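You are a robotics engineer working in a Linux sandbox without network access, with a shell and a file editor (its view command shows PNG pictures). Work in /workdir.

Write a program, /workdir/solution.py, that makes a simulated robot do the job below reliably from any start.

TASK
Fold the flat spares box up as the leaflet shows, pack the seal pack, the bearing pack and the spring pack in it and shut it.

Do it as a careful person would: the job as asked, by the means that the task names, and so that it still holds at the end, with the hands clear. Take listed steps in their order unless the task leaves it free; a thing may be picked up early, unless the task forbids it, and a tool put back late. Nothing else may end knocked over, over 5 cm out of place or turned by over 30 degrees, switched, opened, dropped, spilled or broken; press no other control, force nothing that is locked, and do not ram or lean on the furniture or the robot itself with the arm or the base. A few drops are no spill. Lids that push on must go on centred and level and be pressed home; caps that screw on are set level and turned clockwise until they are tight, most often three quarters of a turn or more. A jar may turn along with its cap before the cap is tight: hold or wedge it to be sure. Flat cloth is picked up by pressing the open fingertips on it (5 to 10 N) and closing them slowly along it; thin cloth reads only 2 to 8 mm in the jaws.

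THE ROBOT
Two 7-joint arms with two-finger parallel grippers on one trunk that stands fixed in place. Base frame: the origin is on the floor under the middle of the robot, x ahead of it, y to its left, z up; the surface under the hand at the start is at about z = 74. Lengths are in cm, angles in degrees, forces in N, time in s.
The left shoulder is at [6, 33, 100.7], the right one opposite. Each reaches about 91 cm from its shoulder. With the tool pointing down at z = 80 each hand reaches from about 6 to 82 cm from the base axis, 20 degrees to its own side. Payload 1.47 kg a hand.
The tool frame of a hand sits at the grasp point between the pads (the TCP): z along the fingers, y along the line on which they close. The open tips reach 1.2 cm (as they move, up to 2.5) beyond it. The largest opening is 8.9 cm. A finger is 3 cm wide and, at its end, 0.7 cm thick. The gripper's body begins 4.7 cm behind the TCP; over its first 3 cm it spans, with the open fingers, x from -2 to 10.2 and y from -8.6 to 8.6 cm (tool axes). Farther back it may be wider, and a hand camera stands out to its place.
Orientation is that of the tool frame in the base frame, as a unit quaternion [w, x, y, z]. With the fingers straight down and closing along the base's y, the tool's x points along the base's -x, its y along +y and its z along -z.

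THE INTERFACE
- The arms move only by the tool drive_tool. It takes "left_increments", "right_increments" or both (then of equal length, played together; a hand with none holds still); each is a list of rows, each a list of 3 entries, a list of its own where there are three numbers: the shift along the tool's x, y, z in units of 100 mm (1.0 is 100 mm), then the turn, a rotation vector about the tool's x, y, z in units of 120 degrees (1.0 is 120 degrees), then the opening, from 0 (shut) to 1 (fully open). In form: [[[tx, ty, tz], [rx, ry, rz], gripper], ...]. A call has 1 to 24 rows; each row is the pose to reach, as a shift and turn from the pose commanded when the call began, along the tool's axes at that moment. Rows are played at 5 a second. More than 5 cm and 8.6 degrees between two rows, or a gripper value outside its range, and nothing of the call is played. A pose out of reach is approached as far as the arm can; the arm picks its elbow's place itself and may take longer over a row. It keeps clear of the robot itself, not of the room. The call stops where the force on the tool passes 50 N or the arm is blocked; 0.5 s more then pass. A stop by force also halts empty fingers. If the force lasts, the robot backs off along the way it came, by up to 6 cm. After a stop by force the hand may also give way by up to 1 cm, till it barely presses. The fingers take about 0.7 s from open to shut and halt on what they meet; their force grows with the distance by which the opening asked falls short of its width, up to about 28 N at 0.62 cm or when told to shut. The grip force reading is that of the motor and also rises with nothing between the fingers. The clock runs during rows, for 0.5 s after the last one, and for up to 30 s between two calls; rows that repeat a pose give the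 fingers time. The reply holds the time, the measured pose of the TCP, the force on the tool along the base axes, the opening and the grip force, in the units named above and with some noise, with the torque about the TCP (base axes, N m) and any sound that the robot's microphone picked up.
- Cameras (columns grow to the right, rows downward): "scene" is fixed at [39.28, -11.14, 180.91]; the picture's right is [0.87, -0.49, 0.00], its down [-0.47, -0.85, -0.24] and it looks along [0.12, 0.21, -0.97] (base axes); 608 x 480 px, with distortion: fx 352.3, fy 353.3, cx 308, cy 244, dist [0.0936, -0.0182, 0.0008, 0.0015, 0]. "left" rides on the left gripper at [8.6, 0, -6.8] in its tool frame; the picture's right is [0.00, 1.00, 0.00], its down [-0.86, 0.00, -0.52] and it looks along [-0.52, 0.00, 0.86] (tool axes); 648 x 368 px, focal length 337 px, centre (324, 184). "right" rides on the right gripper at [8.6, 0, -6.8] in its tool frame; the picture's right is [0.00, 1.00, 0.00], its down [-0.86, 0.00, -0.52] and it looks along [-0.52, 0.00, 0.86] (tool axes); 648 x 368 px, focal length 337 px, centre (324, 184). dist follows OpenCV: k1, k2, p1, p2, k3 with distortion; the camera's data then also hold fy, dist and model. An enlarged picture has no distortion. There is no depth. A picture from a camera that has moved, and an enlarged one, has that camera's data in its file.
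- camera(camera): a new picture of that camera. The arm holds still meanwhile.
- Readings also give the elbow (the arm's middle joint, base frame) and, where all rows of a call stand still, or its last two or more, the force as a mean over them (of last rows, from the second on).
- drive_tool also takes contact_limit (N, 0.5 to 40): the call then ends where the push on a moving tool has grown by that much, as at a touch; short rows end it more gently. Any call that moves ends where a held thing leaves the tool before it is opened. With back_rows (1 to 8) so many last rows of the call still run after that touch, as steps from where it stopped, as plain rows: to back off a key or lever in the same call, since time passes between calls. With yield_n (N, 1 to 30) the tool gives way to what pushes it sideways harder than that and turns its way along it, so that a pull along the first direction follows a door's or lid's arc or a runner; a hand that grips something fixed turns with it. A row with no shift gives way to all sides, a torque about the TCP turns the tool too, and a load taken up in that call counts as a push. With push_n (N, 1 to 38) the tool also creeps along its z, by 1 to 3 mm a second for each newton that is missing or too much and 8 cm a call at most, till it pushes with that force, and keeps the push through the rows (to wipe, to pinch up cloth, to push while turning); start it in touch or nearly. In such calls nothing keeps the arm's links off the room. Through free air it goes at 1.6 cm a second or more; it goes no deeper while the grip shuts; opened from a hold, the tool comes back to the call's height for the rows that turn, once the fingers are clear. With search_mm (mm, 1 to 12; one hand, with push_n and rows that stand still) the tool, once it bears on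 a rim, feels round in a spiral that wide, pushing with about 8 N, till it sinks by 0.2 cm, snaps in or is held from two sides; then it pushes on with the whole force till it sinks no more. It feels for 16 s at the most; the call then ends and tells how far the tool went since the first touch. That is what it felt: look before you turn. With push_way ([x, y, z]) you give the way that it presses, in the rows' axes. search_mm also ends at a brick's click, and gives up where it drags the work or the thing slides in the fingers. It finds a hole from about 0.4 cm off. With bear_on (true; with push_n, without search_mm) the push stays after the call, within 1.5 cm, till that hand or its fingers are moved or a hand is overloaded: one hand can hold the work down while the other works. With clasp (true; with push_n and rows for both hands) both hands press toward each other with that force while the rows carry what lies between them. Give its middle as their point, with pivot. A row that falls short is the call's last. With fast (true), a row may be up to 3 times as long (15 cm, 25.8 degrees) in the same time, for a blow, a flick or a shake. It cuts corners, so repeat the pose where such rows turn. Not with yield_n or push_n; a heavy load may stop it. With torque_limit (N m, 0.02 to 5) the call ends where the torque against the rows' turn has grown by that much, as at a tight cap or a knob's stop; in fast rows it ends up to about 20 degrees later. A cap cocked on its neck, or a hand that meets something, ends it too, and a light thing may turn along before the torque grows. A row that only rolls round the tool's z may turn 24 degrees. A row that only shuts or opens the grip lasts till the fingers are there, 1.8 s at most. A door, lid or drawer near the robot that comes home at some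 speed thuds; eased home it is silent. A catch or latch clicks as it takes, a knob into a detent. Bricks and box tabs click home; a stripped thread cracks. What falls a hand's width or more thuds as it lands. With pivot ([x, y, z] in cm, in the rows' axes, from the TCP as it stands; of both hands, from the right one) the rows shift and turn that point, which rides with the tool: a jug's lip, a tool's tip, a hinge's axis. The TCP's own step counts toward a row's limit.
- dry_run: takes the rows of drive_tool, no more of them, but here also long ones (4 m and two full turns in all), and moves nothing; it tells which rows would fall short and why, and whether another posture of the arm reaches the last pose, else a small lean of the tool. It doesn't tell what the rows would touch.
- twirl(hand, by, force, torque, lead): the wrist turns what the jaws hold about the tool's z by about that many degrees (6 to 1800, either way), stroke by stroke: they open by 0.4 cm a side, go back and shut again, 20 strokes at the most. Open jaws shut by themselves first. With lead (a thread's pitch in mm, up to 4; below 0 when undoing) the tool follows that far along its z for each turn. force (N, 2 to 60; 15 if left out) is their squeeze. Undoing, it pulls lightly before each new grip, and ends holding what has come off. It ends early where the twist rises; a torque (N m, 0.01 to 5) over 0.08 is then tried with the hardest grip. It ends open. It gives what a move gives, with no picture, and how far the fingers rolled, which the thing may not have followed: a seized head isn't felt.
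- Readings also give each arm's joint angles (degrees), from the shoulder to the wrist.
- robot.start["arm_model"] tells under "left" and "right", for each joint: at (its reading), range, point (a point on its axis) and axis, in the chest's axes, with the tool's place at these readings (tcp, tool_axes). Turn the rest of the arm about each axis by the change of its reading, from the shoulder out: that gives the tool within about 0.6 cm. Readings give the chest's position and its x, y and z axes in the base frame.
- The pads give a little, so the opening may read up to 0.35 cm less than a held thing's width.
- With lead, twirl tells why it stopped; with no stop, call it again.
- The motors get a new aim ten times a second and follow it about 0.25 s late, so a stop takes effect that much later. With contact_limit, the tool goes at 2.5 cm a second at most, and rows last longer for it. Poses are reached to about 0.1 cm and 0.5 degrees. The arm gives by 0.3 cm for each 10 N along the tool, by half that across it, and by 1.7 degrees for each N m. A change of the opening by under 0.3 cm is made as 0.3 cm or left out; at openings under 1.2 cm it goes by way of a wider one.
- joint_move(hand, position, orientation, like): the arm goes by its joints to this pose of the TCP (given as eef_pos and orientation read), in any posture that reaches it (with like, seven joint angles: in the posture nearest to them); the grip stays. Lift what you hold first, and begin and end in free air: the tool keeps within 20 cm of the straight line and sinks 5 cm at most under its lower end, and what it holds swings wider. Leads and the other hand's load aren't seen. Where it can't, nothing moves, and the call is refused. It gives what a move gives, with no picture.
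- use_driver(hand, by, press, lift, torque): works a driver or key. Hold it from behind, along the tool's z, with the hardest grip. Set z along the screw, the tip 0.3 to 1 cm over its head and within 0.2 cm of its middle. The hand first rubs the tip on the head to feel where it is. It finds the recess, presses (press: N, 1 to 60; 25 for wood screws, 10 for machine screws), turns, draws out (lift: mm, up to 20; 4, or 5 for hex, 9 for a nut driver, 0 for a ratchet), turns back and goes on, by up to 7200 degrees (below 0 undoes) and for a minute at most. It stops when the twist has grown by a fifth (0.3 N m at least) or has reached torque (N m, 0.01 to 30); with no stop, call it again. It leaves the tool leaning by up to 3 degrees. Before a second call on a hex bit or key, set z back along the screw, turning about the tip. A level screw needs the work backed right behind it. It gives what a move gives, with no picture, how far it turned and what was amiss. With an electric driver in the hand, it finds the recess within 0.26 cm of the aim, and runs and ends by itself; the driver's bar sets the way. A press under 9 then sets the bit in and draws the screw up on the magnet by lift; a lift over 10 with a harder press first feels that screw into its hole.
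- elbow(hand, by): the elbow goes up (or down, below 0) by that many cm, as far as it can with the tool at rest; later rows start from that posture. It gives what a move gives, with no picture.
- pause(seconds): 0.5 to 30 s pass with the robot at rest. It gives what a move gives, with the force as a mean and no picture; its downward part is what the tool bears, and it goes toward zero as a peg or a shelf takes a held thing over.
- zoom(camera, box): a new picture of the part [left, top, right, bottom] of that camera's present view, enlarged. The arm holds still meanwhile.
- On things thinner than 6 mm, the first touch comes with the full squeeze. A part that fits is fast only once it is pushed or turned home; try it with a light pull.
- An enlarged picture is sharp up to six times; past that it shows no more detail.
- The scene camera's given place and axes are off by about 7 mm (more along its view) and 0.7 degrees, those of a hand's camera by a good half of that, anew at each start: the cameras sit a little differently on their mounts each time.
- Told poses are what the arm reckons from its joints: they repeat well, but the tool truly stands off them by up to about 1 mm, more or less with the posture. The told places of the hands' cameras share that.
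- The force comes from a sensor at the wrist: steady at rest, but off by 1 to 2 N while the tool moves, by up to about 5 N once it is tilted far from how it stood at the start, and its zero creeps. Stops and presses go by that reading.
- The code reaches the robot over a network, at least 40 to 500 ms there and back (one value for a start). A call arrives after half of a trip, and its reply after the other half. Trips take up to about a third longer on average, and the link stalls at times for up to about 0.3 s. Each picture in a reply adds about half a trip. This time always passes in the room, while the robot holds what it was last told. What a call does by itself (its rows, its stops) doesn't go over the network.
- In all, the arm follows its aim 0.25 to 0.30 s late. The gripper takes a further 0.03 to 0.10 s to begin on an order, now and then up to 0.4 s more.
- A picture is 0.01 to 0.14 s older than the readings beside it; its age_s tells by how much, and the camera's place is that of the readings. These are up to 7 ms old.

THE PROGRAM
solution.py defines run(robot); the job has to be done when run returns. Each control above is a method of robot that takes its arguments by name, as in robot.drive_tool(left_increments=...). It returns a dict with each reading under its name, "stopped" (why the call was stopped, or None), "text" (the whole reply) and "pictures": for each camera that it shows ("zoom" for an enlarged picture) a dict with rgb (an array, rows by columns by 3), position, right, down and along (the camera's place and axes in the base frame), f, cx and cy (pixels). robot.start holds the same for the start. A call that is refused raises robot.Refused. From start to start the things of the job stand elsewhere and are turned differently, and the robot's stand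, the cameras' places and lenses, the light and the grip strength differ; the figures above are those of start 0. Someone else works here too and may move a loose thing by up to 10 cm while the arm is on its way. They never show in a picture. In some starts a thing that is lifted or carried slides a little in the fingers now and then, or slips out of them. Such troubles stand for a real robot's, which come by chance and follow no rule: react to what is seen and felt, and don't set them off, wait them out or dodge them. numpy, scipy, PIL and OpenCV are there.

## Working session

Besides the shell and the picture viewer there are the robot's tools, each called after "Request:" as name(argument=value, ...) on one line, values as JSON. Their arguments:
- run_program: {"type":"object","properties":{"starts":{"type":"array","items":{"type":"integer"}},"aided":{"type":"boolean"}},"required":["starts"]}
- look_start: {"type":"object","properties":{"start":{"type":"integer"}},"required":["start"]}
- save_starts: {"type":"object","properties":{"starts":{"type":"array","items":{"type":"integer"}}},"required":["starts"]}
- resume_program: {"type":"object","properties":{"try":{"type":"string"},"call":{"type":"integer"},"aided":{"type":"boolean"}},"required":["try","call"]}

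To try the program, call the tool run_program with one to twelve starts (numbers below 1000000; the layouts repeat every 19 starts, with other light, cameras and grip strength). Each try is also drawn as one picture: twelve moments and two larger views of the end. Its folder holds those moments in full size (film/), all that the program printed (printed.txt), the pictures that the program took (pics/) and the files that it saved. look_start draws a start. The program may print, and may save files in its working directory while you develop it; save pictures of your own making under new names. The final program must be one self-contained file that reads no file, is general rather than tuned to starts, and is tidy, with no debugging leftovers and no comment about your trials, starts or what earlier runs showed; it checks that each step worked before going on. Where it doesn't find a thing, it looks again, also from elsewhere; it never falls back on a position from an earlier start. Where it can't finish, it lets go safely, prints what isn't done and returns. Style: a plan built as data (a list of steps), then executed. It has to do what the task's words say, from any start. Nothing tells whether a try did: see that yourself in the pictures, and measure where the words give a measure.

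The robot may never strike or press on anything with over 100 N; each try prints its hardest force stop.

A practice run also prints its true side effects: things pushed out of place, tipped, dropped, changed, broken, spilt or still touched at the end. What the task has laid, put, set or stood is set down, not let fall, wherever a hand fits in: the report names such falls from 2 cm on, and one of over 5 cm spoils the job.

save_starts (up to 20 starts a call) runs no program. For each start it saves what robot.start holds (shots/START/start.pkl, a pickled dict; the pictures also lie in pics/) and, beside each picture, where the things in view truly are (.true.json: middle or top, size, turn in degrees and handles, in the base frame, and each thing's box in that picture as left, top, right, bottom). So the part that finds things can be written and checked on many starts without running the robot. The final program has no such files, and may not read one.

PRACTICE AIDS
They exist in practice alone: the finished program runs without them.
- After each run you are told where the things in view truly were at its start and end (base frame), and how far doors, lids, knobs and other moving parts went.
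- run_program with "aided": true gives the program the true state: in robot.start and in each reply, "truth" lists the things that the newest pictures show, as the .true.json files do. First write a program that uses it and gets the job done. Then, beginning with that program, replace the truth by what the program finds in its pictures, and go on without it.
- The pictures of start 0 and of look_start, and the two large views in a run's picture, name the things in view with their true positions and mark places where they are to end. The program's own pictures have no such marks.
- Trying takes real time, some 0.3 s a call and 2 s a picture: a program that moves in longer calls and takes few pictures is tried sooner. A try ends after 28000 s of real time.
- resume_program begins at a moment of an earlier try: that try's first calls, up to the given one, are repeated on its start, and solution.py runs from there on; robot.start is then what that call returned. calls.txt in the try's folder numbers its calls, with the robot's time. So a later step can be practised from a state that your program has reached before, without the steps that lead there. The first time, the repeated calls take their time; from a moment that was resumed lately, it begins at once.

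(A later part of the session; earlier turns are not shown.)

```bash
cd /workdir && cat src/e_fold.py src/f_plan.py src/z_dev.py
```

```text
    # ------------------------------------------------------------ the tray

    def fold_side(self, hand):
        """Catch a side by its edge, lift it, and bend it well past upright so that it springs back to there."""
        s, name = SIDE[hand], f'{hand} side'
        self.hold(OTHER[hand], -3 * s, 0)

        def tip(out, up):
            return self.box.tip([s * (10.15 + out), 0, up], s * EX, at=(-1.5, 0, 0))

        def arc(a, radius, off=0.15):
            return tip(radius * cosd(a) + off * sind(a), radius * sind(a) - off * cosd(a))

        self.rig.move(hand, tip(5.8, 9))
        if self.angles.get(name, 0) < 25:
            floor = self.land(hand, tip(5.8, 0))
            self.rig.move(hand, tip(5.4, floor), tip(3.5, floor), step=0.5, settle=2)
            lift = (1.5, 3, 5, 8, 11, 15, 20, 25, 32, 39, 46, 53, 62)
            self.rig.move(hand, *[tip(3.5 * cosd(a), floor + 4.15 * sind(a)) for a in lift], settle=2)
            self.rig.move(hand, arc(55, 5.1, 0), tip(5.6, 2))
        over = 143 if self.angles.get(name, 0) < 60 else 155
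        self.rig.move(hand, tip(5.6, 0.6))
        self.rig.move(hand, tip(1.2, 0.8), tip(0.3, 2.9), arc(100, 3.6), arc(120, 3.6), arc(over, 3.6), step=0.8)
        self.rig.wait(15)
        self.rig.move(hand, arc(115, 3.6), arc(95, 3.6), tip(1.8, 3.4), tip(1.8, 7), step=1.2)
        self.watch(hand)
        self.look(**{name: 82})
        return self.angles[name] > 75

    def fold_ear(self, hand, end):
        """Sweep an ear round into the tray with a shut hand."""
        s, t, name = SIDE[hand], {'front': -1, 'back': 1}[end], f'{hand} {end} ear'
        self.hold(OTHER[hand], -3 * s, 0)
        over, dwell, rest = {'front': (153, 0.5, 78), 'back': (162, 12, 92)}[end]

        def tip(a, up=1.2, off=0.0):
            along, across = np.array([-s * sind(a), t * cosd(a), 0]), np.array([s * cosd(a), t * sind(a), 0])
            splay = cosd(self.angles[f'{hand} side']) * np.interp(a, [0, 90], [4.6, 1.5])
            point = np.array([s * (10.15 + splay), t * 6.06, up]) + along * np.interp(a, [90, 145], [3.3, 4.2])
            return self.box.tip(point + across * (0.14 + 1.5 * abs(cosd(a)) + 0.9 * abs(sind(a)) + off), s * EX)

        self.rig.move(hand, tip(0, 6.5, 1.2), tip(0, 1.2, 1.2))
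        self.rig.move(hand, *[tip(a) for a in np.linspace(0, over, 14)], step=1.2, settle=2)
        self.rig.wait(dwell)
        self.rig.move(hand, *[tip(a) for a in np.linspace(over, 65, 6)], tip(65, 6.5))
        self.watch(hand)
        self.angles[name] = rest
        self.look()
        return True

    def raise_front(self):
        """Lift the front wall by the edge of the inner wall, rubbed upward with one pad, and push it upright."""
        hand, gap = 'right', 4
        self.hold('left', 0, 4.5, bearing=75)

        def tip(out, up):
            return self.box.tip([0, -6.43 - out, up], -EX, lean(6, EY), gap, at=(0, -gap / 2, 0))

        def catch():
            self.rig.move(hand, tip(10.7, floor), tip(9.9, floor), step=0.5)
            self.rig.press(hand, [self.rig.cmd[hand]] * 6, 7, way=self.box.R[:, 1])

        def rub(*heights):
            start, now = self.rig.cmd[hand], self.rig.tip(hand, (0, -gap / 2, 0))[2] - self.eyes.table - floor
            poses = [start.moved(self.box.R @ [0, (z * z - now * now) / 15, z - now]) for z in heights]
            self.rig.press(hand, poses, 7, way=self.box.R[:, 1], settle=2)

        self.rig.move(hand, tip(10.9, 9))
        floor = self.land(hand, tip(10.8, 0))
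        catch()
        rub(0.2, 0.4, 0.6, 0.9, 1.2, 1.6, 2.0)
        rub(2.4, 2.8, 3.2, 3.6, 4.0)
        self.rig.wait(15)
        self.rig.sync(hand)
        self.rig.move(hand, tip(10, 1.5), tip(10.7, 0.6), step=1)
        catch()
        rub(0.2, 0.4, 0.6, 0.9, 1.2, 1.6, 2.0)
        rub(2.4, 2.8, 3.2, 3.6, 4.0)
        rub(4.3, 4.6, 4.9, 5.2)
        rub(5.4, 5.6, 5.8, 6.0)
        self.rig.move(hand, tip(5, 5.8), tip(3, 6.3), tip(0.1, 6.3), tip(-0.5, 6.3), step=0.6, settle=6)
        self.rig.move(hand, tip(2, 7), tip(7, 7.5), tip(8.5, 11), step=1.5)
        self.watch(hand)
        self.loose.update({'wall top': 6.0, 'inner wall': 6.0})
        self.look(front_wall=47)
        return self.angles['front wall'] > 35

    def roll_front(self):
        """Roll the inner wall over the ears, pinch it against the front wall and press its tabs into the slots."""
        hand, X = 'right', -2.5
        self.hold('left', 2.5, 3.8, bearing=30, tilt=18)

        def tip(Y, z, gap=0.0, tilt=0.0):
            return self.box.tip([X, Y, z], -EX, lean(tilt, EY), gap, at=(0, gap / 2 + 0.28, 0))

        def roll(a, radius):
            top = min(a, 90)
            return (-6.3 + 0.64 * sind(top) + radius * sind(a) - 0.44 * cosd(a),
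                    4.93 + 0.64 * cosd(top) + radius * cosd(a) + 0.14 * sind(a))

        def straddle(a):
            Y, z = roll(a, 3.4)
            return tip(Y, z, Y - 0.28 - np.interp(a, [110, 130], [-8, -6.65]), np.interp(a, [94, 110], [-6, 0]))

        def jaws(gap, z, pull=0.0):
            return self.box.tip([X, -6.62 + gap / 2 - pull, z + 0.08 * pull], -EX, gap=gap)

        self.rig.move(hand, tip(-13, 14), tip(-15, 10), tip(-15, 5.8))
        self.rig.move(hand, *[tip(-6.93 - 8.6 * cosd(a), 8.6 * sind(a)) for a in range(48, 89, 8)],
                      *[tip(*roll(a, 3.7)) for a in (0, 15, 30, 40, 50, 60, 68, 78, 88)], step=1, settle=2)
        self.rig.move(hand, *[tip(*roll(88 + gap, 3.7 - gap * 0.05), gap, -gap * 1.2)
                              for gap in np.arange(1.3, 5.4, 0.4)], settle=2)
        self.rig.move(hand, *[straddle(a) for a in (94, 100, 107, 114, 121, 128, 130)], step=1, settle=1)
        self.rig.move(hand, *[jaws(3.6, z) for z in (2.2, 1.7, 1.2, 0.8, 0.5)], settle=2)
        self.rig.move(hand, *[jaws(gap, 0.6) for gap in (3.2, 2.8, 2.4, 2.0, 1.6)], jaws(1.4, 0.6).opened(0), settle=2)
        for pull in np.arange(0.5, 2.6, 0.5):
            if self.rig.gap(hand) > 1.1:
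                self.rig.move(hand, jaws(1.4, 0.6, pull).opened(0), settle=3)
        self.rig.move(hand, jaws(0.9, 0.6).opened(0), settle=2)
        self.rig.move(hand, jaws(0.9, 0.6).opened(3), settle=2)
        self.rig.move(hand, jaws(0.9, 7).opened(3))
        self.press_tabs(hand)
        self.release()
        if self.rig.heard.count('click') < 2:
            self.press_tabs('left')
        self.angles.update({'front wall': 89.5, 'wall top': 81, 'inner wall': 98, 'left side': 89.5, 'right side': 89.5,
                            'left front ear': 90, 'right front ear': 90})
        self.loose = {}
        self.look()
        return self.rig.heard.count('click') >= 2

    def press_tabs(self, hand):
        s = SIDE[hand]
        top = self.box.tip([4 * s, -6.1, 5.6], s * EX)
        self.rig.move(hand, top.moved(EZ * 3), top, settle=2)
        self.rig.tare(hand)
        for force in (10, 20):
            if self.rig.heard.count('click') < 2:
                self.rig.press(hand, [self.rig.cmd[hand]] * 6, force)
        self.rig.move(hand, self.raised(hand, 9))
        self.rig.sync(hand)
        self.watch(hand)

    # ------------------------------------------------------------ the lid

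    def side_grip(self, frame, gap=0.0, lift=0.0):
        """The right hand's pose astride its side wall."""
        return Pose(frame.point([-10.15, -2.5, 4.26 + lift]), frame.R @ aim(-EZ, -EY), gap)

    def take_tray(self):
        """Take the tray by a side wall and slide it to where the lid is worked; the hand stays on."""
        near = self.sides[0]
        goal = Frame(float(np.clip(53.5, near + 8, near + 24)), -6, self.eyes.table, 90)
        self.rig.move('right', self.side_grip(self.box, 3, 10), self.side_grip(self.box, 3, 4), settle=1)
        self.rig.move('right', self.side_grip(self.box, 3), contact_limit=6)
        self.rig.move('right', self.side_grip(self.box), settle=3)
        if self.rig.gap('right') < 0.08:
            raise Trouble('the fingers missed the side wall')
        self.rig.move('right', self.side_grip(self.box, 0, 0.2), self.side_grip(goal, 0, 0.2), self.side_grip(goal),
                      step=1.5, settle=2, carrying=True)
        self.box = goal
        self.watch('left')
        self.look()
        if np.linalg.norm(self.box.origin - goal.origin) > 1.5 or abs(wrap(self.box.yaw - 90)) > 5:
            raise Trouble('the tray slipped in the fingers')

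    def leave_tray(self):
        pose = self.rig.cmd['right'].opened(2)
        self.rig.move('right', pose, settle=2)
        self.rig.move('right', pose.moved(EZ * 8))
        self.watch('right')

    def raise_back(self):
        """Get a finger under the end of the lid, where it overhangs the table, and push the back wall up."""
        self.take_tray()

        def tip(wall, lid, along, tilt, off=0.0):
            crease, u, inward = lid_axes(wall, lid)
            z, face = lean(tilt, -EY), np.array([0, -cosd(tilt), sind(tilt)])
            point = crease + u * along - inward * 0.14 + (z * 2.5 - face * (1.1 + off) if along > 15 else -face * 0.55)
            return self.box.tip(point + EX * 4, EX, z)

        under = tip(0, 0, 15.7, 25, 1.5)
        self.rig.move('left', under.moved(EZ * 12), under)
        lifts = (0, 0), (2, 1.5), (4, 3), (7, 5), (11, 8), (16, 12), (22, 16), (28, 21), (34, 26), (40, 30)
        self.rig.move('left', *[tip(wall, lid, 15.7, 25) for wall, lid in lifts], step=1.5)
        self.rig.move('left', tip(50, 35, 12, 35), tip(62, 33, 8.5, 45), tip(72, 25, 5, 50), tip(82, 15, 1.5, 50),
                      tip(91, 10, -0.7, 50), tip(94, 10, -0.7, 50), step=1.2)
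        self.rig.wait(15)
        self.rig.move('left', tip(80, 15, 1.5, 50), tip(66, 20, 6, 50), tip(54, 16, 12, 40), tip(50, 14, 17, 25, 2),
                      step=2)
        self.angles.update({'back wall': 44, 'lid': 18})
        self.rig.move('left', self.raised('left', 22))
        self.watch('left')
        self.leave_tray()
        self.look(back_wall=44, lid=18)
        return self.angles['back wall'] > 30

    def lid_now(self):
        return lid_axes(self.angles['back wall'], self.angles['lid'])

    def beside_lid(self, hand):
        return self.box.tip([SIDE[hand] * 20, 12, 24], SIDE[hand] * EX)

    def roll_wings(self):
        """Take both wings by their faces and roll them up."""
        crease, u, inward = self.lid_now()

        def grip(hand, a, gap=0.0, back=0.0):
            wing = SIDE[hand] * EX * cosd(a) + inward * sind(a)
            point = crease + SIDE[hand] * EX * 9.7 + u * 7.8 + wing * 2.3
            return self.box.tip(point, wing, -u * cosd(15) - wing * sind(15)).opened(gap).backed(back)

        now = {h: self.angles.get(f'{h} wing', 0) for h in HANDS}
        self.rig.go({h: [self.beside_lid(h), grip(h, now[h], 5, 7), grip(h, now[h], 5)] for h in HANDS})
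        self.rig.go({h: [grip(h, now[h])] for h in HANDS}, settle=3)
        self.rig.go({h: [grip(h, a) for a in np.linspace(now[h], 88, 12)[1:]] for h in HANDS}, settle=8)
        self.rig.go({h: [grip(h, a) for a in (80, 72, 64, 56, 48)] for h in HANDS})
        self.rig.go({h: [grip(h, 48, 2)] for h in HANDS}, settle=2)
        self.rig.go({h: [grip(h, 48, 2, 10)] for h in HANDS})
        self.watch(*HANDS)
        self.look(left_wing=46, right_wing=46)
        return all(self.angles[f'{h} wing'] > 33 for h in HANDS)

    def pinch_wings(self):
        """Squeeze both wings nearly flat against the lid, so that they spring back to a right angle."""
        crease, u, inward = self.lid_now()

        def pinch(hand, a, clear=0.0, wide=0.0):
            out = SIDE[hand] * EX
            z, x = -u * cosd(35) - out * sind(35), out * cosd(35) - u * sind(35)
            depth = 3 * sind(a) - 0.14 * cosd(a) + wide
            gap = depth + 0.14 + clear
            point = crease + u * 8 + out * (9.7 + 3 * cosd(a) + 0.14 * sind(a)) + inward * (depth - gap / 2)
            return self.box.tip(point + x * 1.5, x, z, gap)

        over = {h: 166 if 70 < self.angles[f'{h} wing'] < 88 else 157 for h in HANDS}
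        start = {h: pinch(h, 25, 1, 0.6).moved(self.box.R @ EX * SIDE[h]) for h in HANDS}
        self.rig.go({h: [self.beside_lid(h), start[h].backed(4), start[h]] for h in HANDS})
        self.rig.go({h: [pinch(h, a, np.interp(a, [90, 110], [0.4, 0])) for a in (*range(45, 146, 10), over[h])]
                     for h in HANDS}, settle=3)
        self.rig.wait(10)
        self.rig.go({h: [pinch(h, a, 0.6 * (a < 100)) for a in (140, 125, 110, 95, 80, 65)]
                     + [pinch(h, 65, 0.6).backed(6), self.beside_lid(h)] for h in HANDS})
        self.watch(*HANDS)
        self.look(left_wing=93, right_wing=93)
        return all(self.angles[f'{h} wing'] > 85 for h in HANDS)

    def fold_flap(self):
        """Take the lid's flap by its faces and bend it in."""
        crease, u, inward = self.lid_now()

        def grip(a, gap=0.0, back=0.0):
            flap = u * cosd(a) + inward * sind(a)
            return self.box.tip(crease + u * 11.81 + flap * (1.1 + back) + EX * 3, EX, -flap).opened(gap)

        now = self.angles.get('flap', 0)
        self.stand_aside('right')
        self.rig.move('left', grip(now, 5, 7), grip(now, 5))
        self.rig.move('left', grip(now), settle=3)
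        self.rig.move('left', *[grip(a) for a in np.linspace(now, 98, 13)[1:]], settle=2)
        self.rig.wait(10)
        self.rig.move('left', grip(85), grip(70), grip(58))
        self.rig.move('left', grip(58, 2), settle=2)
        self.rig.move('left', grip(58, 2, 6), self.box.tip([14, 2, 26], EX))
        self.watch(*HANDS)
        self.look(flap=55)
        return self.angles['flap'] > 42

    # ------------------------------------------------------------ packing and shutting

    def in_slot(self, name):
        frame, pack = self.packs[name], PACKS[name]
        off = np.abs(self.box.local(frame.origin)[:2] - [pack.slot, 0.4])
        period = 90 if pack.width == pack.length else 180
        return off[0] < 0.9 and off[1] < 1.0 and abs((frame.yaw - self.box.yaw + 45) % period - 45) < 12

    def put_in(self, name):
        """Set a pack down in its place in the tray."""
        pack = PACKS[name]
        self.stand_aside('left' if self.packs[name].origin[1] < self.box.origin[1] else 'right')
        hand, hold = self.pick(name)
        s, start = SIDE[hand], self.held_frame(name, hand)
        yaw = self.box.yaw + (90 * (1 - s) / 2 * 2 - 90 if pack.width == pack.length else 180)
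        x = turn(EZ, yaw) @ hold[:, 0]
        if x @ (EX + s * EY) < 0:
            yaw += 180
        slot = Frame(*self.box.point([pack.slot, 0.4, CARD]), yaw)
        near = Frame(*self.box.point([s * 17, -1, 0]), yaw)
        if abs(self.box.local(start.origin)[0]) < 17:
            route = [(start, 5.7), (slot, 5.4)]
        else:
            height = max(1.0, self.height_over(name, start.origin, near.origin))
            route = [(start, height), (near, height), (near, 5.7), (slot, 5.4)]
        self.carry(name, hand, hold, route)
        self.rig.move(hand, self.raised(hand, 20))
        self.watch(*HANDS)
        views = [self.eyes.view(h) for h in HANDS]
        return self.find_box(views) and self.find_pack(name, views) and self.in_slot(name)

    def lid_push(self, wall, lid, along, tilt, off=0.0):
        """The left hand's pose with its shut tip on the outside of the lid."""
        crease, u, inward = lid_axes(wall, lid)
        z, face = lean(tilt, -EY), np.array([0, -cosd(tilt), sind(tilt)])
        bulge = max(p @ inward for s in (1, -1) for p in (s * face * 0.55, s * face * 1.25 - z * 0.9))
        return self.box.tip(crease + u * along - inward * (0.14 + off + bulge) + EX * 0.5, EX, z)

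    def flap_push(self, lid, flap, off=0.0):
        """The right hand's pose with the edge of its shut tip on the outside of the flap."""
        crease, u, inward = lid_axes(90, lid)
        along, face = u * cosd(flap) + inward * sind(flap), u * sind(flap) - inward * cosd(flap)
        tilt = np.interp(flap + lid - 90, [10, 50], [0, 12])
        return self.box.tip(crease + u * 11.81 + along * 2.1 + face * (0.14 + off), -EY, lean(tilt, EY),
                            at=(-1.5, 0, 0))

    def shut_lid(self):
        """Swing the lid over, tuck its flap in behind the front wall and press it level."""
        rig, box = self.rig, self.box
        wall, lid = self.angles['back wall'], self.angles['lid']

        def swing(t, off=0.0):
            return self.lid_push(wall + (90 - wall) * t, lid + (46 - lid) * t, 8, 45, off)

        def rim(up):
            return box.tip([-1, -6.5, 5.07 + up], -EY, lean(18, EY))

        def behind(off, up=0.0):
            return box.tip([0, 7.41 + off, 3.2 + up], EX, lean(20, -EY))

        rig.move('left', box.tip([20, 18, 24], EX))
        rig.move('right', box.tip([-6, -8, 16], -EY), rim(4), rim(0.3), settle=2)
        rig.tare('right')
        rig.press('right', [rig.cmd['right']] * 6, 8, way=-EZ, bear_on=True)
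        rig.move('left', swing(0, 3).moved(EZ * 8), swing(0, 2))
        rig.move('left', *[swing(t) for t in np.linspace(0, 1, 11)], step=1.5, settle=2)
        rig.sync('right')
        rig.move('right', rig.cmd['right'].moved(EZ), box.tip([-1, -9.5, 10], -EY, lean(6, EY)),
                 box.tip([-1, -9.5, 15], -EY))
        rig.sync('right')
        flap = self.angles['flap']
        rig.move('right', self.flap_push(46, flap, 2), self.flap_push(46, flap), self.flap_push(50, flap + 2),
                 self.flap_push(53, flap + 3), step=1, settle=2)
        rig.move('left', swing(1, 2), behind(2, 6), behind(1), behind(0), step=2, settle=2)
        tuck = (58, 65), (62, 75), (65, 88), (68, 98), (72, 102), (76, 102), (78, 103)
        rig.move('right', *[self.flap_push(*angles) for angles in tuck], step=0.6, settle=2)
        rig.move('left', behind(1), step=0.5)
        rig.move('left', behind(1, 7), self.lid_push(90, 77, 7.5, 30, 2.5), self.lid_push(90, 78, 7.5, 30), step=1.5,
                 settle=2)
        rig.move('right', self.flap_push(78, 103, 0.8).moved(EZ * 0.5), self.flap_push(78, 103, 1.5).moved(EZ * 8),
                 step=1)
        rig.move('left', self.lid_push(90, 92, 7.5, 30), step=0.3, settle=2)
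        rig.wait(15)
        rig.move('left', self.lid_push(90, 84, 7.5, 30), step=0.3)
        self.angles.update({'back wall': 88, 'lid': 92, 'flap': 88})
        self.watch(*HANDS)
        self.look(back_wall=88, lid=92)
        return self.angles['back wall'] + self.angles['lid'] > 174


# ---------------------------------------------------------------- the plan

TABLE = 74.0
Step = namedtuple('Step', 'name action arguments tries')
PLAN = [
    Step('find the box and the packs', Job.survey, (), 2),
    Step('set the packs aside', Job.clear_packs, (), 5),
    Step('turn the flat box lid toward the robot', Job.bring_box, (), 3),
    Step('check the cameras on the flat box', Job.calibrate, (), 3),
    Step('fold the right side up', Job.fold_side, ('right',), 4),
    Step('fold the left side up', Job.fold_side, ('left',), 4),
    Step('fold the left front ear in', Job.fold_ear, ('left', 'front'), 3),
    Step('fold the left back ear in', Job.fold_ear, ('left', 'back'), 3),
    Step('fold the right front ear in', Job.fold_ear, ('right', 'front'), 3),
    Step('fold the right back ear in', Job.fold_ear, ('right', 'back'), 3),
    Step('fold the front wall up', Job.raise_front, (), 4),
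    Step('roll the inner wall over and lock its tabs', Job.roll_front, (), 3),
    Step('fold the back wall and the lid up', Job.raise_back, (), 3),
    Step('fold the wings up', Job.roll_wings, (), 3),
    Step('fold the wings in', Job.pinch_wings, (), 3),
    Step('fold the flap in', Job.fold_flap, (), 3),
    *[Step(f'pack the {name}', Job.put_in, (name,), 5) for name in PACKS],
    Step('shut the lid', Job.shut_lid, (), 4),
]


def attempt(job, step):
    """Try a step till it has worked, looking afresh after any trouble."""
    for _ in range(step.tries):
        try:
            if step.action(job, *step.arguments):
                return True
            print(f'{step.name}: it did not work')
        except Trouble as trouble:
            print(f'{step.name}: {trouble}')
            try:
                job.let_go()
                if job.box:
                    job.watch(*HANDS)
                    job.look()
            except Trouble as more:
                print(f'{step.name}: {more}')
    return False


def run(robot):
    job = Job(robot)
    for done, step in enumerate(PLAN):
        if not attempt(job, step):
            print('Not done: ' + '; '.join(left.name for left in PLAN[done:]))
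            break
    else:
        print('The box is folded, packed and shut.')
    try:
        job.let_go()
    except Trouble as trouble:
        print(f'letting go: {trouble}')

import builtins, pickle, time, traceback
_log = open('log.txt', 'w')
def print(*a, **k):
    builtins.print(*a, **k, file=_log, flush=True)
log = print
np.set_printoptions(precision=2, suppress=True, linewidth=200)
TRUTH, NCALL, DATA, STEP = {}, [0], [], ['']
USE_TRUTH = False
def tname(n):
    n = n.replace('flat spares box ', '').replace('lid wing', 'wing').replace('lid flap', 'flap')
    return n.replace('left', '@').replace('right', 'left').replace('@', 'right')
def short(n): return n if n == 'lid' else ''.join(w[0] for w in n.split())
_call = Rig.call
def _dev_call(self, name, **args):
    r = _call(self, name, **args)
    NCALL[0] += 1
    for t in r.get('truth') or []:
        TRUTH[tname(t['name'])] = dict(t, call=NCALL[0])
    if r.get('stopped') or 'out of reach' in r['text']:
        log('   [%d] STOP' % NCALL[0], (r.get('stopped') or ''.join(re.findall('.*out of reach.*', r['text'])))[:130])
    if 'heard' in r['text']: log('   [%d]' % NCALL[0], *re.findall('heard.*', r['text']))
    if name == 'camera' and args['camera'] in HANDS:
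        h = args['camera']
        DATA.append(dict(tag=STEP[0], call=NCALL[0], hand=h, pic={k: v for k, v in r['pictures'][h].items() if k != 'rgb'}, png=cv2.imencode('.png', r['pictures'][h]['rgb'])[1], truth=r.get('truth'), pose={k: (self.measured(k).p, self.measured(k).R, self.gap(k)) for k in HANDS}))
    return r
Rig.call = _dev_call
def true_box():
    b = TRUTH['flat spares box']; yaws = [b['yaw']]
    for k, off in (('front wall', 180), ('back wall', 0), ('right side', 90), ('left side', -90)):
        if k in TRUTH:
            a = TRUTH[k]['axis']; d = wrap(math.degrees(math.atan2(a[1], a[0])) - off - b['yaw'])
            if abs(d) < 1: yaws += [b['yaw'] + d] * 2
    return Frame(*b['centre'][:2], 74, np.mean(yaws))
_find_box = Job.find_box
FITS = []
_fit_box = Job.fit_box
def _dev_fit_box(self, *a, **k):
    f = _fit_box(self, *a, **k); FITS.append(f); return f
Job.fit_box = _dev_fit_box
def _dev_find_box(self, views, folded=()):
    FITS.clear(); before = dict(box=self.box and (*self.box.origin, self.box.yaw), angles=dict(self.angles), loose=dict(self.loose), folded=list(folded), n=len(views), mount=dict(self.eyes.mount), white=dict(self.eyes.white))
    DATA[-1]['look'] = before
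    ok = _find_box(self, views, folded)
    s = '  [%d] look %s' % (NCALL[0], ' '.join('%.2f/%d' % (f.share, f.count) for f in FITS))
    if self.box: s += ' at %.1f %.1f %.0f' % (*self.box.origin[:2], self.box.yaw)
    if 'flat spares box' in TRUTH and self.box:
        t = true_box(); e = t.local(self.box.origin); s += ' err %.2f %.2f %.1f |' % (e[0], e[1], wrap(self.box.yaw - t.yaw))
        for n in BOX.hinges:
            if n in TRUTH and TRUTH[n]['call'] > NCALL[0] - len(views):
                a = TRUTH[n]['now']; d = self.angles.get(n, 0) - a
                if n in folded or abs(d) > 3 or abs(a - TRUTH.get('_' + n, 0)) > 3: s += ' %s %.0f(%+.0f)' % (short(n), a, d); TRUTH['_' + n] = a
                if USE_TRUTH: self.angles[n] = a if abs(a) > 0.5 else 0
        if USE_TRUTH: self.box, ok = t, True
    else: s += ' |' + ''.join(' %s %.0f' % (short(n), self.angles[n]) for n in folded)
    log(s)
    return ok
Job.find_box = _dev_find_box
_find_pack = Job.find_pack
def _dev_find_pack(self, name, views):
    ok = _find_pack(self, name, views)
    e = self.packs[name].origin[:2] - TRUTH[name]['centre'][:2] if ok and name in TRUTH else None
    if not ok or e is not None and np.abs(e).max() > (0.3 if self.eyes.mount['left'].any() else 0.9): log('  [%d] pack' % NCALL[0], name, ok, e)
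    return ok
Job.find_pack = _dev_find_pack
_attempt = attempt
def attempt(job, step):
    STEP[0] = step.name
    state = {k: v for k, v in job.__dict__.items() if k not in ('rig', 'eyes')}
    enc = lambda v: ('F', *v.origin, v.yaw) if isinstance(v, Frame) else {k: enc(x) for k, x in v.items()} if isinstance(v, dict) else v
    STATES[step.name] = pickle.dumps(dict(call=NCALL[0], job=enc(state), mount=job.eyes.mount, white=job.eyes.white, table=job.eyes.table, heard=job.rig.heard, cmd={h: (c.p, c.R, c.gap) for h, c in job.rig.cmd.items()}, model=MODEL[0]))
    log('[%d] t=%.0f %s' % (NCALL[0], job.rig.last['t'], step.name))
    return _attempt(job, step)
STATES, MODEL, RESUME = {}, [None], None
_run = run
def run(robot):
    try:
        if RESUME:
            import base64, zlib
            name, blob = RESUME; st = pickle.loads(zlib.decompress(base64.b64decode(blob)))
            robot.start.setdefault('arm_model', st['model'][0]); robot.start.setdefault('chest position', st['model'][1])
            for h in HANDS:
                c = st['cmd'][h]; x, y, z, w = Rotation.from_matrix(c[1]).as_quat()
                for k, v in (('_eef_pos', list(c[0])), ('_orientation', [w, x, y, z]), ('_finger_gap', c[2]), ('_ft_force', [0, 0, 0])): robot.start.setdefault(h + k, v)
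            robot.start.setdefault('t', 0)
            dec = lambda v: Frame(*v[1:]) if isinstance(v, tuple) and v and v[0] == 'F' else {k: dec(x) for k, x in v.items()} if isinstance(v, dict) else v
            init = Job.__init__
            def _init(self, robot):
                init(self, robot); self.__dict__.update(dec(st['job'])); self.eyes.mount, self.eyes.white, self.eyes.table = st['mount'], st['white'], st['table']
                self.rig.heard = st['heard']; self.rig.cmd = {h: Pose(*c) for h, c in st['cmd'].items()}
            Job.__init__ = _init; NCALL[0] = st['call']
            del PLAN[:[s.name for s in PLAN].index(name)]
        MODEL[0] = (robot.start['arm_model'], robot.start['chest position'])
        _run(robot)
    except Exception:
        log(traceback.format_exc()[-900:])
    finally:
        pickle.dump(DATA, open('data.pkl', 'wb')); pickle.dump(STATES, open('states.pkl', 'wb'))
```

```bash
cd /workdir/src && cat a_base.py; cat mk lg off.py vz.py res.py
```

```text
"""Fold the flat spares box up, pack the three packs in it and shut it.

Lengths are in cm, angles in degrees, forces in N. The box frame has its origin under the middle of the
base panel, X along the front wall, Y toward the lid and z up. The box is worked with its lid toward the
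robot, so the left hand is on its +X side.
"""
import math
import re
from collections import namedtuple

import cv2
import numpy as np
from scipy import ndimage
from scipy.spatial.transform import Rotation

HANDS = ('left', 'right')
SIDE = {'left': 1, 'right': -1}
OTHER = {'left': 'right', 'right': 'left'}
MAX_GAP = 8.9
EX, EY, EZ = np.eye(3)


class Trouble(Exception):
    """A move or a look did not go as planned."""


# ---------------------------------------------------------------- geometry

def sind(a):
    return math.sin(math.radians(a))


def cosd(a):
    return math.cos(math.radians(a))


def wrap(a):
    return (a + 180) % 360 - 180


def unit(v):
    v = np.asarray(v, float)
    return v / np.linalg.norm(v)


def heading(a):
    return np.array([cosd(a), sind(a), 0.0])


def turn(axis, a):
    return Rotation.from_rotvec(unit(axis) * math.radians(a)).as_matrix()


def lean(a, toward):
    """The direction that is a degrees off straight down, toward a level direction."""
    return unit([toward[0], toward[1], 0]) * sind(a) - EZ * cosd(a)


def aim(z, x):
    """The tool orientation with its fingers along z and its camera toward x."""
    z = unit(z)
    x = unit(np.asarray(x, float) - z * np.dot(x, z))
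    return np.column_stack([x, np.cross(z, x), z])


def tip_reach(gap):
    """How far the fingertips stand beyond the TCP at this opening."""
    return float(np.interp(gap, [0, 1, 2, 3, 4, 5, 6, 7, 8, 8.9],
                           [2.46, 2.53, 2.56, 2.53, 2.46, 2.34, 2.16, 1.93, 1.62, 1.28]))


class Pose:
    """A place and orientation of a TCP, with the opening of the fingers."""

    def __init__(self, p, R, gap):
        self.p, self.R, self.gap = np.array(p, float), np.array(R, float), float(gap)

    def moved(self, shift):
        return Pose(self.p + shift, self.R, self.gap)

    def opened(self, gap):
        return Pose(self.p, self.R, gap)

    def backed(self, length):
        return self.moved(-self.R[:, 2] * length)

    def distance(self, other):
        angle = Rotation.from_matrix(self.R.T @ other.R).magnitude()
        return np.linalg.norm(other.p - self.p), math.degrees(angle)

    def toward(self, other, t):
        spin = Rotation.from_matrix(self.R.T @ other.R).as_rotvec()
        return Pose(self.p + (other.p - self.p) * t, self.R @ Rotation.from_rotvec(spin * t).as_matrix(),
                    self.gap + (other.gap - self.gap) * t)


class Frame:
    """An upright frame whose origin lies on the table."""

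    def __init__(self, x, y, z, yaw):
        self.origin, self.yaw = np.array([x, y, z], float), yaw
        self.R = turn(EZ, yaw)

    def point(self, p):
        return self.origin + np.asarray(p, float) @ self.R.T

    def local(self, p):
        return (np.asarray(p, float) - self.origin) @ self.R

    def tip(self, p, x, z=-EZ, gap=0.0, at=(0, 0, 0)):
        """The pose that puts the fingertip (or the spot `at` off it, in tool axes) on the point p."""
        R = self.R @ aim(z, x)
        return Pose(self.point(p) - R @ (EZ * tip_reach(gap) + at), R, gap)


# ---------------------------------------------------------------- the arms

class Arm:
    """The kinematics of one arm, to choose its posture and to tell what it can reach."""

    def __init__(self, model, chest):
        self.zero = np.array(model['at'], float)
        self.limits = np.array(model['range'], float)
        self.points = np.array(model['point'], float) + chest
        self.axes = np.array([unit(a) for a in model['axis']])
        self.tcp = np.array(model['tcp'], float) + chest
        u, _, vt = np.linalg.svd(np.array(model['tool_axes'], float).T)
        self.tool = u @ vt

    def forward(self, q):
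        turns = Rotation.from_rotvec(self.axes * np.radians(q - self.zero)[:, None]).as_matrix()
        R, t, points, axes = np.eye(3), np.zeros(3), [], []
        for T, point, axis in zip(turns, self.points, self.axes):
            points.append(R @ point + t)
            axes.append(R @ axis)
            t, R = t + R @ (point - T @ point), R @ T
        return R @ self.tcp + t, R @ self.tool, np.array(points), np.array(axes)

    def inverse(self, pose, q):
        q = np.array(q, float)
        for _ in range(60):
            p, R, points, axes = self.forward(q)
            error = np.r_[(pose.p - p) / 30, Rotation.from_matrix(pose.R @ R.T).as_rotvec()]
            J = np.vstack([np.cross(axes, p - points).T / 30, axes.T])
            inverse = J.T @ np.linalg.inv(J @ J.T + 1e-4 * np.eye(6))
            relax = -np.radians(q) * [0, 0, 1, 0, 0.3, 0, 0]
            step = inverse @ error + 0.3 * (relax - inverse @ (J @ relax))
            size = np.abs(step).max()
            q = np.clip(q + np.degrees(step) * min(1, 0.3 / (size + 1e-9)),
                        self.limits[:, 0] + 2, self.limits[:, 1] - 2)
            if size < 1e-3:
                break
        return q, np.linalg.norm(error[:3]) * 30 + np.degrees(np.linalg.norm(error[3:])) * 0.3

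    def posture(self, pose):
        """Joint angles for a pose, elbow up and wrist little twisted."""
        out = pose.p - pose.R[:, 2] * 25 - self.points[0]
        swing = math.degrees(math.atan2(out[1], out[0])) * self.axes[0][2]
        tries = [self.inverse(pose, [swing, 10, 0, 90, 0, 70, roll]) for roll in (-120, 0, 120)]
        return min(tries, key=lambda t: t[1] * 100 + np.abs(t[0]) @ [0, 0, 1, 0, 1, 0, 0.3])[0]

    def spare_reach(self, pose):
        """How much farther from its shoulder the wrist could go in this pose."""
        z = pose.R[:, 2]
        out = pose.p - z * 24.7 - self.points[1]
        return 63.0 - math.hypot(out @ z, np.linalg.norm(out - z * (out @ z)) - 7.6)


class Rig:
    """Both arms, driven by absolute poses."""

    def __init__(self, robot):
        self.robot = robot
        self.last = robot.start
        self.heard = ''
        chest = np.array(robot.start['chest position'])
        self.arm = {h: Arm(robot.start['arm_model'][h], chest) for h in HANDS}
        self.cmd = {h: self.measured(h) for h in HANDS}
        self.zero = {h: np.zeros(3) for h in HANDS}

    def call(self, name, **args):
        try:
            reply = getattr(self.robot, name)(**args)
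        except self.robot.Refused as why:
            raise Trouble(f'{name} was refused: {why}')
        if 'left_eef_pos' in reply:
            self.last = reply
        self.heard += ' '.join(line for line in reply['text'].splitlines() if 'heard' in line)
        return reply

    def measured(self, hand):
        w, x, y, z = self.last[hand + '_orientation']
        return Pose(self.last[hand + '_eef_pos'], Rotation.from_quat([x, y, z, w]).as_matrix(),
                    self.last[hand + '_finger_gap'])

    def gap(self, hand):
        return self.last[hand + '_finger_gap']

    def tip(self, hand, at=(0, 0, 0)):
        pose = self.measured(hand)
        return pose.p + pose.R @ (EZ * tip_reach(self.cmd[hand].gap) + at)

    def force(self, hand):
        """The force on the tool since it was last tared."""
        return np.array(self.last.get(hand + '_mean force', self.last[hand + '_ft_force'])) - self.zero[hand]

    def tare(self, hand):
        self.zero[hand] = self.zero[hand] + self.force(hand)

    def sync(self, hand):
        self.cmd[hand] = self.measured(hand).opened(self.cmd[hand].gap)

    def wait(self, seconds):
        self.call('pause', seconds=seconds)

    def rows(self, hand, poses):
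        base = self.cmd[hand]
        return [[(base.R.T @ (q.p - base.p) / 10).tolist(),
                 (Rotation.from_matrix(base.R.T @ q.R).as_rotvec(degrees=True) / 120).tolist(),
                 float(np.clip(q.gap / MAX_GAP, 0, 1))] for q in poses]

    def go(self, ways, step=4.0, settle=0, carrying=False, **options):
        """Take each hand through its list of poses, together; then stand still for `settle` rows."""
        at, path = {h: self.cmd[h] for h in ways}, []
        for i in range(max(map(len, ways.values()))):
            to = {h: way[min(i, len(way) - 1)] for h, way in ways.items()}
            spans = [at[h].distance(to[h]) for h in ways]
            n = max(1, *(math.ceil(max(d / step, a / 8) - 1e-6) for d, a in spans))
            path += [{h: at[h].toward(to[h], (k + 1) / n) for h in ways} for k in range(n)]
            at = to
        path += [at] * settle
        while path:
            part = path[:24 if len(path) <= 24 else min(24, len(path) - settle - 1)]
            rows = {h + '_increments': self.rows(h, [row[h] for row in part]) for h in ways}
            reply = self.call('drive_tool', **rows, **options)
            why = reply['stopped'] or ''.join(re.findall('.*out of reach.*', reply['text']))
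            if not why:
                self.cmd.update(part[-1])
                path = path[len(part):]
                continue
            row = re.search(r'row (\d+)', why)
            played = int(row.group(1)) if row else len(part)
            for h in ways:
                self.cmd[h] = self.measured(h).opened(part[played - 1][h].gap)
            if carrying or 'left the tool' not in why:
                raise Trouble(why)
            path = path[played:]

    def move(self, hand, *poses, **options):
        self.go({hand: list(poses)}, **options)

    def press(self, hand, poses, force, way=None, **options):
        """Go through poses while pushing along `way` (the fingers, if none is given) with this force."""
        R = self.cmd[hand].R
        if way is None:
            way = R[:, 2]
        else:
            options['push_way'] = (R.T @ way).tolist()
        self.go({hand: poses}, push_n=float(np.clip(force - self.zero[hand] @ way, 1, 38)), **options)
        self.sync(hand)

    def hop(self, hand, pose):
        """Go to a pose in free air by the joints, into the usual posture."""
        x, y, z, w = Rotation.from_matrix(pose.R).as_quat()
        reply = self.call('joint_move', hand=hand, position=pose.p.tolist(), orientation=[w, x, y, z],
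                          like=self.arm[hand].posture(pose).tolist())
        self.sync(hand)
        if reply['stopped']:
            raise Trouble(reply['stopped'])
        if abs(self.cmd[hand].gap - pose.gap) > 0.2:
            self.move(hand, pose)
#!/usr/bin/env python3
"""mk [final] [truth] [RUN STEPWORDS] [extra.py]"""
import sys,pickle,zlib,base64
a=sys.argv[1:]; P='/workdir/src/'
s=''.join(open(P+f).read() for f in ('a_base.py','b_model.py','c_eyes.py','d_job.py','e_fold.py','f_plan.py'))
if 'final' not in a:
    s+=open(P+'z_dev.py').read()
    if 'truth' in a: s+='\nUSE_TRUTH = True\n'; a.remove('truth')
    for f in [x for x in a if x.endswith('.py')]: s+='\n'+open(P+f).read(); a.remove(f)
    if a:
        S=pickle.load(open(f'/workdir/runs/{a[0]}/states.pkl','rb')); name=[n for n in S if a[1] in n][0]
        s+=f'\nRESUME = ({name!r}, {base64.b64encode(zlib.compress(S[name]))!r})\n'; print(name,'call',pickle.loads(S[name])['call'])
compile(s,'solution.py','exec'); open('/workdir/solution.py','w').write(s)
#!/bin/bash
cd /workdir; n=$(ls runs | tail -1 | cut -c1-3); for d in runs/${1:-$n}*; do echo "== $d"; cat $d/log.txt; done; date
import sys; sys.path.insert(0,'/workdir/src')
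for f in ('a_base.py','b_model.py','c_eyes.py'): exec(open('/workdir/src/'+f).read())
from vz import data, mont
import time
np.set_printoptions(precision=2, suppress=True, linewidth=200)
def mkview(d,eyes): return View(d['pic'],d['hand'],{h:Pose(*d['pose'][h]) for h in HANDS},eyes)
def tname(n):
    n=n.replace('flat spares box ','').replace('lid wing','wing').replace('lid flap','flap')
    return n.replace('left','@').replace('right','left').replace('@','right')
def tr(ds):
    T={}
    for d in ds:
        for t in d['truth'] or []: T[tname(t['name'])]=t
    return T
def overlay(v,d,solid,colour,fit):
    im=d['pic']['rgb'].copy(); pl=solid.placed(fit.frame,fit.angles)
    im[(v.clear<0.5)]=im[(v.clear<0.5)]//2+np.uint8([0,0,70])
    keep,n,found=v.edges(solid,pl,colour,4); P=v.project(solid.rim(pl)[0])[keep]
    for p,f in zip(P,found): cv2.circle(im,tuple(np.int32(p*8).tolist()),10,(0,255,0) if abs(f)<1.5 else (255,0,0),-1,shift=3)
    return im
import numpy as np, cv2, pickle, sys
sys.path.insert(0,'/workdir/dev')
from vis0 import project, top
def data(run):
    D=pickle.load(open(f'/workdir/runs/{run}/data.pkl','rb'))
    for d in D: d['pic']['rgb']=cv2.imdecode(d['png'],1)
    return D
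def mont(ims,cols,sc=1.0,out='/tmp/m.png'):
    ims=[cv2.resize(i,None,fx=sc,fy=sc,interpolation=cv2.INTER_AREA) if sc!=1 else i for i in ims]
    ims=[np.dstack([i]*3) if i.ndim==2 else i for i in ims]
    H=max(i.shape[0] for i in ims); W=max(i.shape[1] for i in ims)
    o=np.zeros((-(-len(ims)//cols)*H,cols*W,3),np.uint8)
    for k,i in enumerate(ims): o[(k//cols)*H:(k//cols)*H+i.shape[0],(k%cols)*W:(k%cols)*W+i.shape[1]]=i
    cv2.imwrite(out,o[...,::-1])
from off import *
from collections import defaultdict
R=defaultdict(list)
flat=np.vstack([r[:,:3] for r in BOX.rims.values()]); tang=np.vstack([r[:,3:] for r in BOX.rims.values()])
for r in ('051_start3','051_start8','051_start14','051_start13'):
    D=data(r); eyes=Eyes(None,74.0); [mkview(d,eyes) for d in D[:2]]
    C=[d for d in D if d['tag']=='cal']; V=[mkview(d,eyes) for d in C]; b=tr(C)['flat spares box']
    F=eyes.fit(V,BOX,'card',Frame(*b['centre'][:2],74,b['yaw']),{},{},calibrate=True); F=eyes.fit(V,BOX,'card',F.frame,{},{},calibrate=True)
    print(F.frame.origin[:2]-b['centre'][:2],round(wrap(F.frame.yaw-b['yaw']),2),round(F.share,2),[(m[:3],np.degrees(m[3:])) for m in eyes.mount.values()])
    pl=BOX.placed(F.frame,{}); P=BOX.rim(pl)[0]
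    for v in V:
        keep,n,found=v.edges(BOX,pl,'card',6)
        for k,nn,f in zip(keep,n,found):
            if np.isnan(f): continue
            o=F.frame.R@np.array([tang[k][1],-tang[k][0],0]); sc=abs((v.project(P[k]+0.01*o)-v.project(P[k]))@nn)*100
            x,y,z=flat[k]; name=BOX.owner[k].replace('left ','').replace('right ',''); ang=round(math.degrees(math.atan2(tang[k][1],tang[k][0]*np.sign(x)))%180)
            R[name,ang%180].append((f/sc,abs(x),y,z,f))
for k in sorted(R):
    a=np.array(R[k]); 
    if len(a)>15: print(k,len(a),'top %.2f'%np.median(a[a[:,3]>0.1,0]),'bottom %.2f'%np.median(a[a[:,3]<0.1,0]),'sd px %.2f'%np.std(a[:,4]),'at',a[:,1:3].mean(0))
```

```bash
cd /workdir; ls runs | tail -8; ls runs/052_start13; cat runs/052_start13/log.txt | cut -c1-170
```

```text
048_start16
049_start16
050_start16
051_start13
051_start14
051_start3
051_start8
052_start13
calls.txt
data.pkl
film
film.png
log.txt
pics
printed.txt
solution.py
states.pkl
[0] t=0 find the box and the packs
  [8] look 0.69/409 at 59.7 -0.6 61 err 0.57 -0.10 -0.1 |
[8] t=14 set the packs aside
  [26] look 0.67/394 0.68/406 at 59.7 -0.6 61 err 0.62 -0.10 -0.1 |
[26] t=37 turn the flat box lid toward the robot
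  [34] look 0.62/318 0.72/356 at 57.3 -8.7 61 err 0.40 -0.22 -0.2 |
  [42] look 0.64/272 0.68/292 at 56.6 -9.4 89 err -0.44 -0.40 0.3 |
  [50] look 0.62/263 0.60/255 at 52.8 -8.6 90 err 0.27 -0.36 0.1 |
[50] t=73 check the cameras on the flat box
  [53] look 0.91/352 at 52.9 -9.0 89 err -0.10 -0.48 -1.3 |
  [56] look 0.60/254 0.58/248 at 52.6 -8.6 90 err 0.35 -0.23 0.4 |
  [59] look 0.62/159 0.62/160 at 52.8 -8.7 90 err 0.24 -0.38 -0.4 |
  [62] look 0.62/264 0.63/262 at 52.8 -9.5 90 err -0.65 -0.37 -0.3 |
[63] t=86 fold the right side up
  [68] look 0.95/204 at 52.8 -9.1 90 err 0.01 -0.10 -0.3 |
  [84] look 0.93/169 at 53.1 -8.9 90 err 0.13 -0.15 0.0 | rs 82(+2)
[84] t=133 fold the left side up
  [91] look 0.82/169 at 53.0 -8.8 90 err 0.01 -0.13 0.1 |
  [106] look 0.80/147 at 53.4 -9.0 90 err 0.14 -0.14 -0.1 | ls 82(+38)
[106] t=181 fold the left front ear in
  [113] look 0.81/148 at 53.4 -8.9 90 err 0.09 -0.13 -0.2 | ls 79(+4) lfe 81(-3)
[113] t=194 fold the left back ear in
  [120] look 0.78/131 at 53.5 -8.9 90 err 0.06 -0.13 -0.3 | lbe 95(-3)
[120] t=216 fold the right front ear in
  [127] look 0.96/187 at 53.6 -9.1 90 err 0.05 -0.12 -0.3 |
  [134] look 0.98/164 at 53.7 -9.2 90 err 0.11 -0.14 -0.2 | rs 79(+6) rfe 81(-3)
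[134] t=239 fold the right back ear in
  [141] look 0.98/164 at 53.8 -9.3 90 err 0.10 -0.09 -0.1 | rbe 95(-3)
[141] t=262 fold the front wall up
  [148] look 0.97/149 at 53.7 -9.2 90 err 0.06 -0.15 0.1 |
  [170] look 0.92/141 at 53.9 -9.3 90 err 0.17 -0.07 0.3 | fw 46(-2)
[170] t=328 roll the inner wall over and lock its tabs
  [177] look 0.89/158 at 53.9 -9.2 90 err 0.16 -0.12 0.3 |
   [191] heard: click, click
  [197] look 0.90/368 at 54.0 -9.2 91 err 0.08 -0.09 0.1 | wt 81(+0) iw 98(-0) ls 89(+1) lfe 90(+0) rs 89(+1) rfe 90(+0)
[197] t=378 fold the back wall and the lid up
  [204] look 0.75/162 at 53.6 -5.9 90 err 0.07 -0.06 -0.4 | fw 90(+0)
  [216] look 0.92/311 at 53.6 -5.9 90 err 0.14 -0.12 0.0 | lid 18(+1)
[216] t=432 fold the wings up
  [225] look 0.92/305 at 53.6 -6.0 90 err 0.12 -0.08 -0.3 | lw 46(-0) rw 46(-1)
[225] t=448 fold the wings in
  [232] look 0.01/3 0.13/29 at 53.5 -6.1 90 err 19.20 1.10 0.0 | bw 40(+4) lid 14(+4) lw 56(+37) rw 172(-79)
fold the wings in: it did not work
  [239] look 0.02/9 0.30/87 at 54.6 -25.3 90 err 12.37 11.29 30.7 | lw 56(+37) rw 103(-10)
fold the wings in: it did not work
   [240] STOP left hand out of reach, approached as far as the arm can: row 3 (row 3: the arm is stretched; short by 2.5 cm and 6.0 degrees)
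fold the wings in: left hand out of reach, approached as far as the arm can: row 3 (row 3: the arm is stretched; short by 2.5 cm and 6.0 degrees)
   [241] STOP left hand out of reach, approached as far as the arm can: row 2 (row 2: the arm is stretched; short by 3.8 cm and 5.0 degrees)
fold the wings in: left hand out of reach, approached as far as the arm can: row 2 (row 2: the arm is stretched; short by 3.8 cm and 5.0 degrees)
Not done: fold the wings in; fold the flap in; pack the seal pack; pack the bearing pack; pack the spring pack; shut the lid
```

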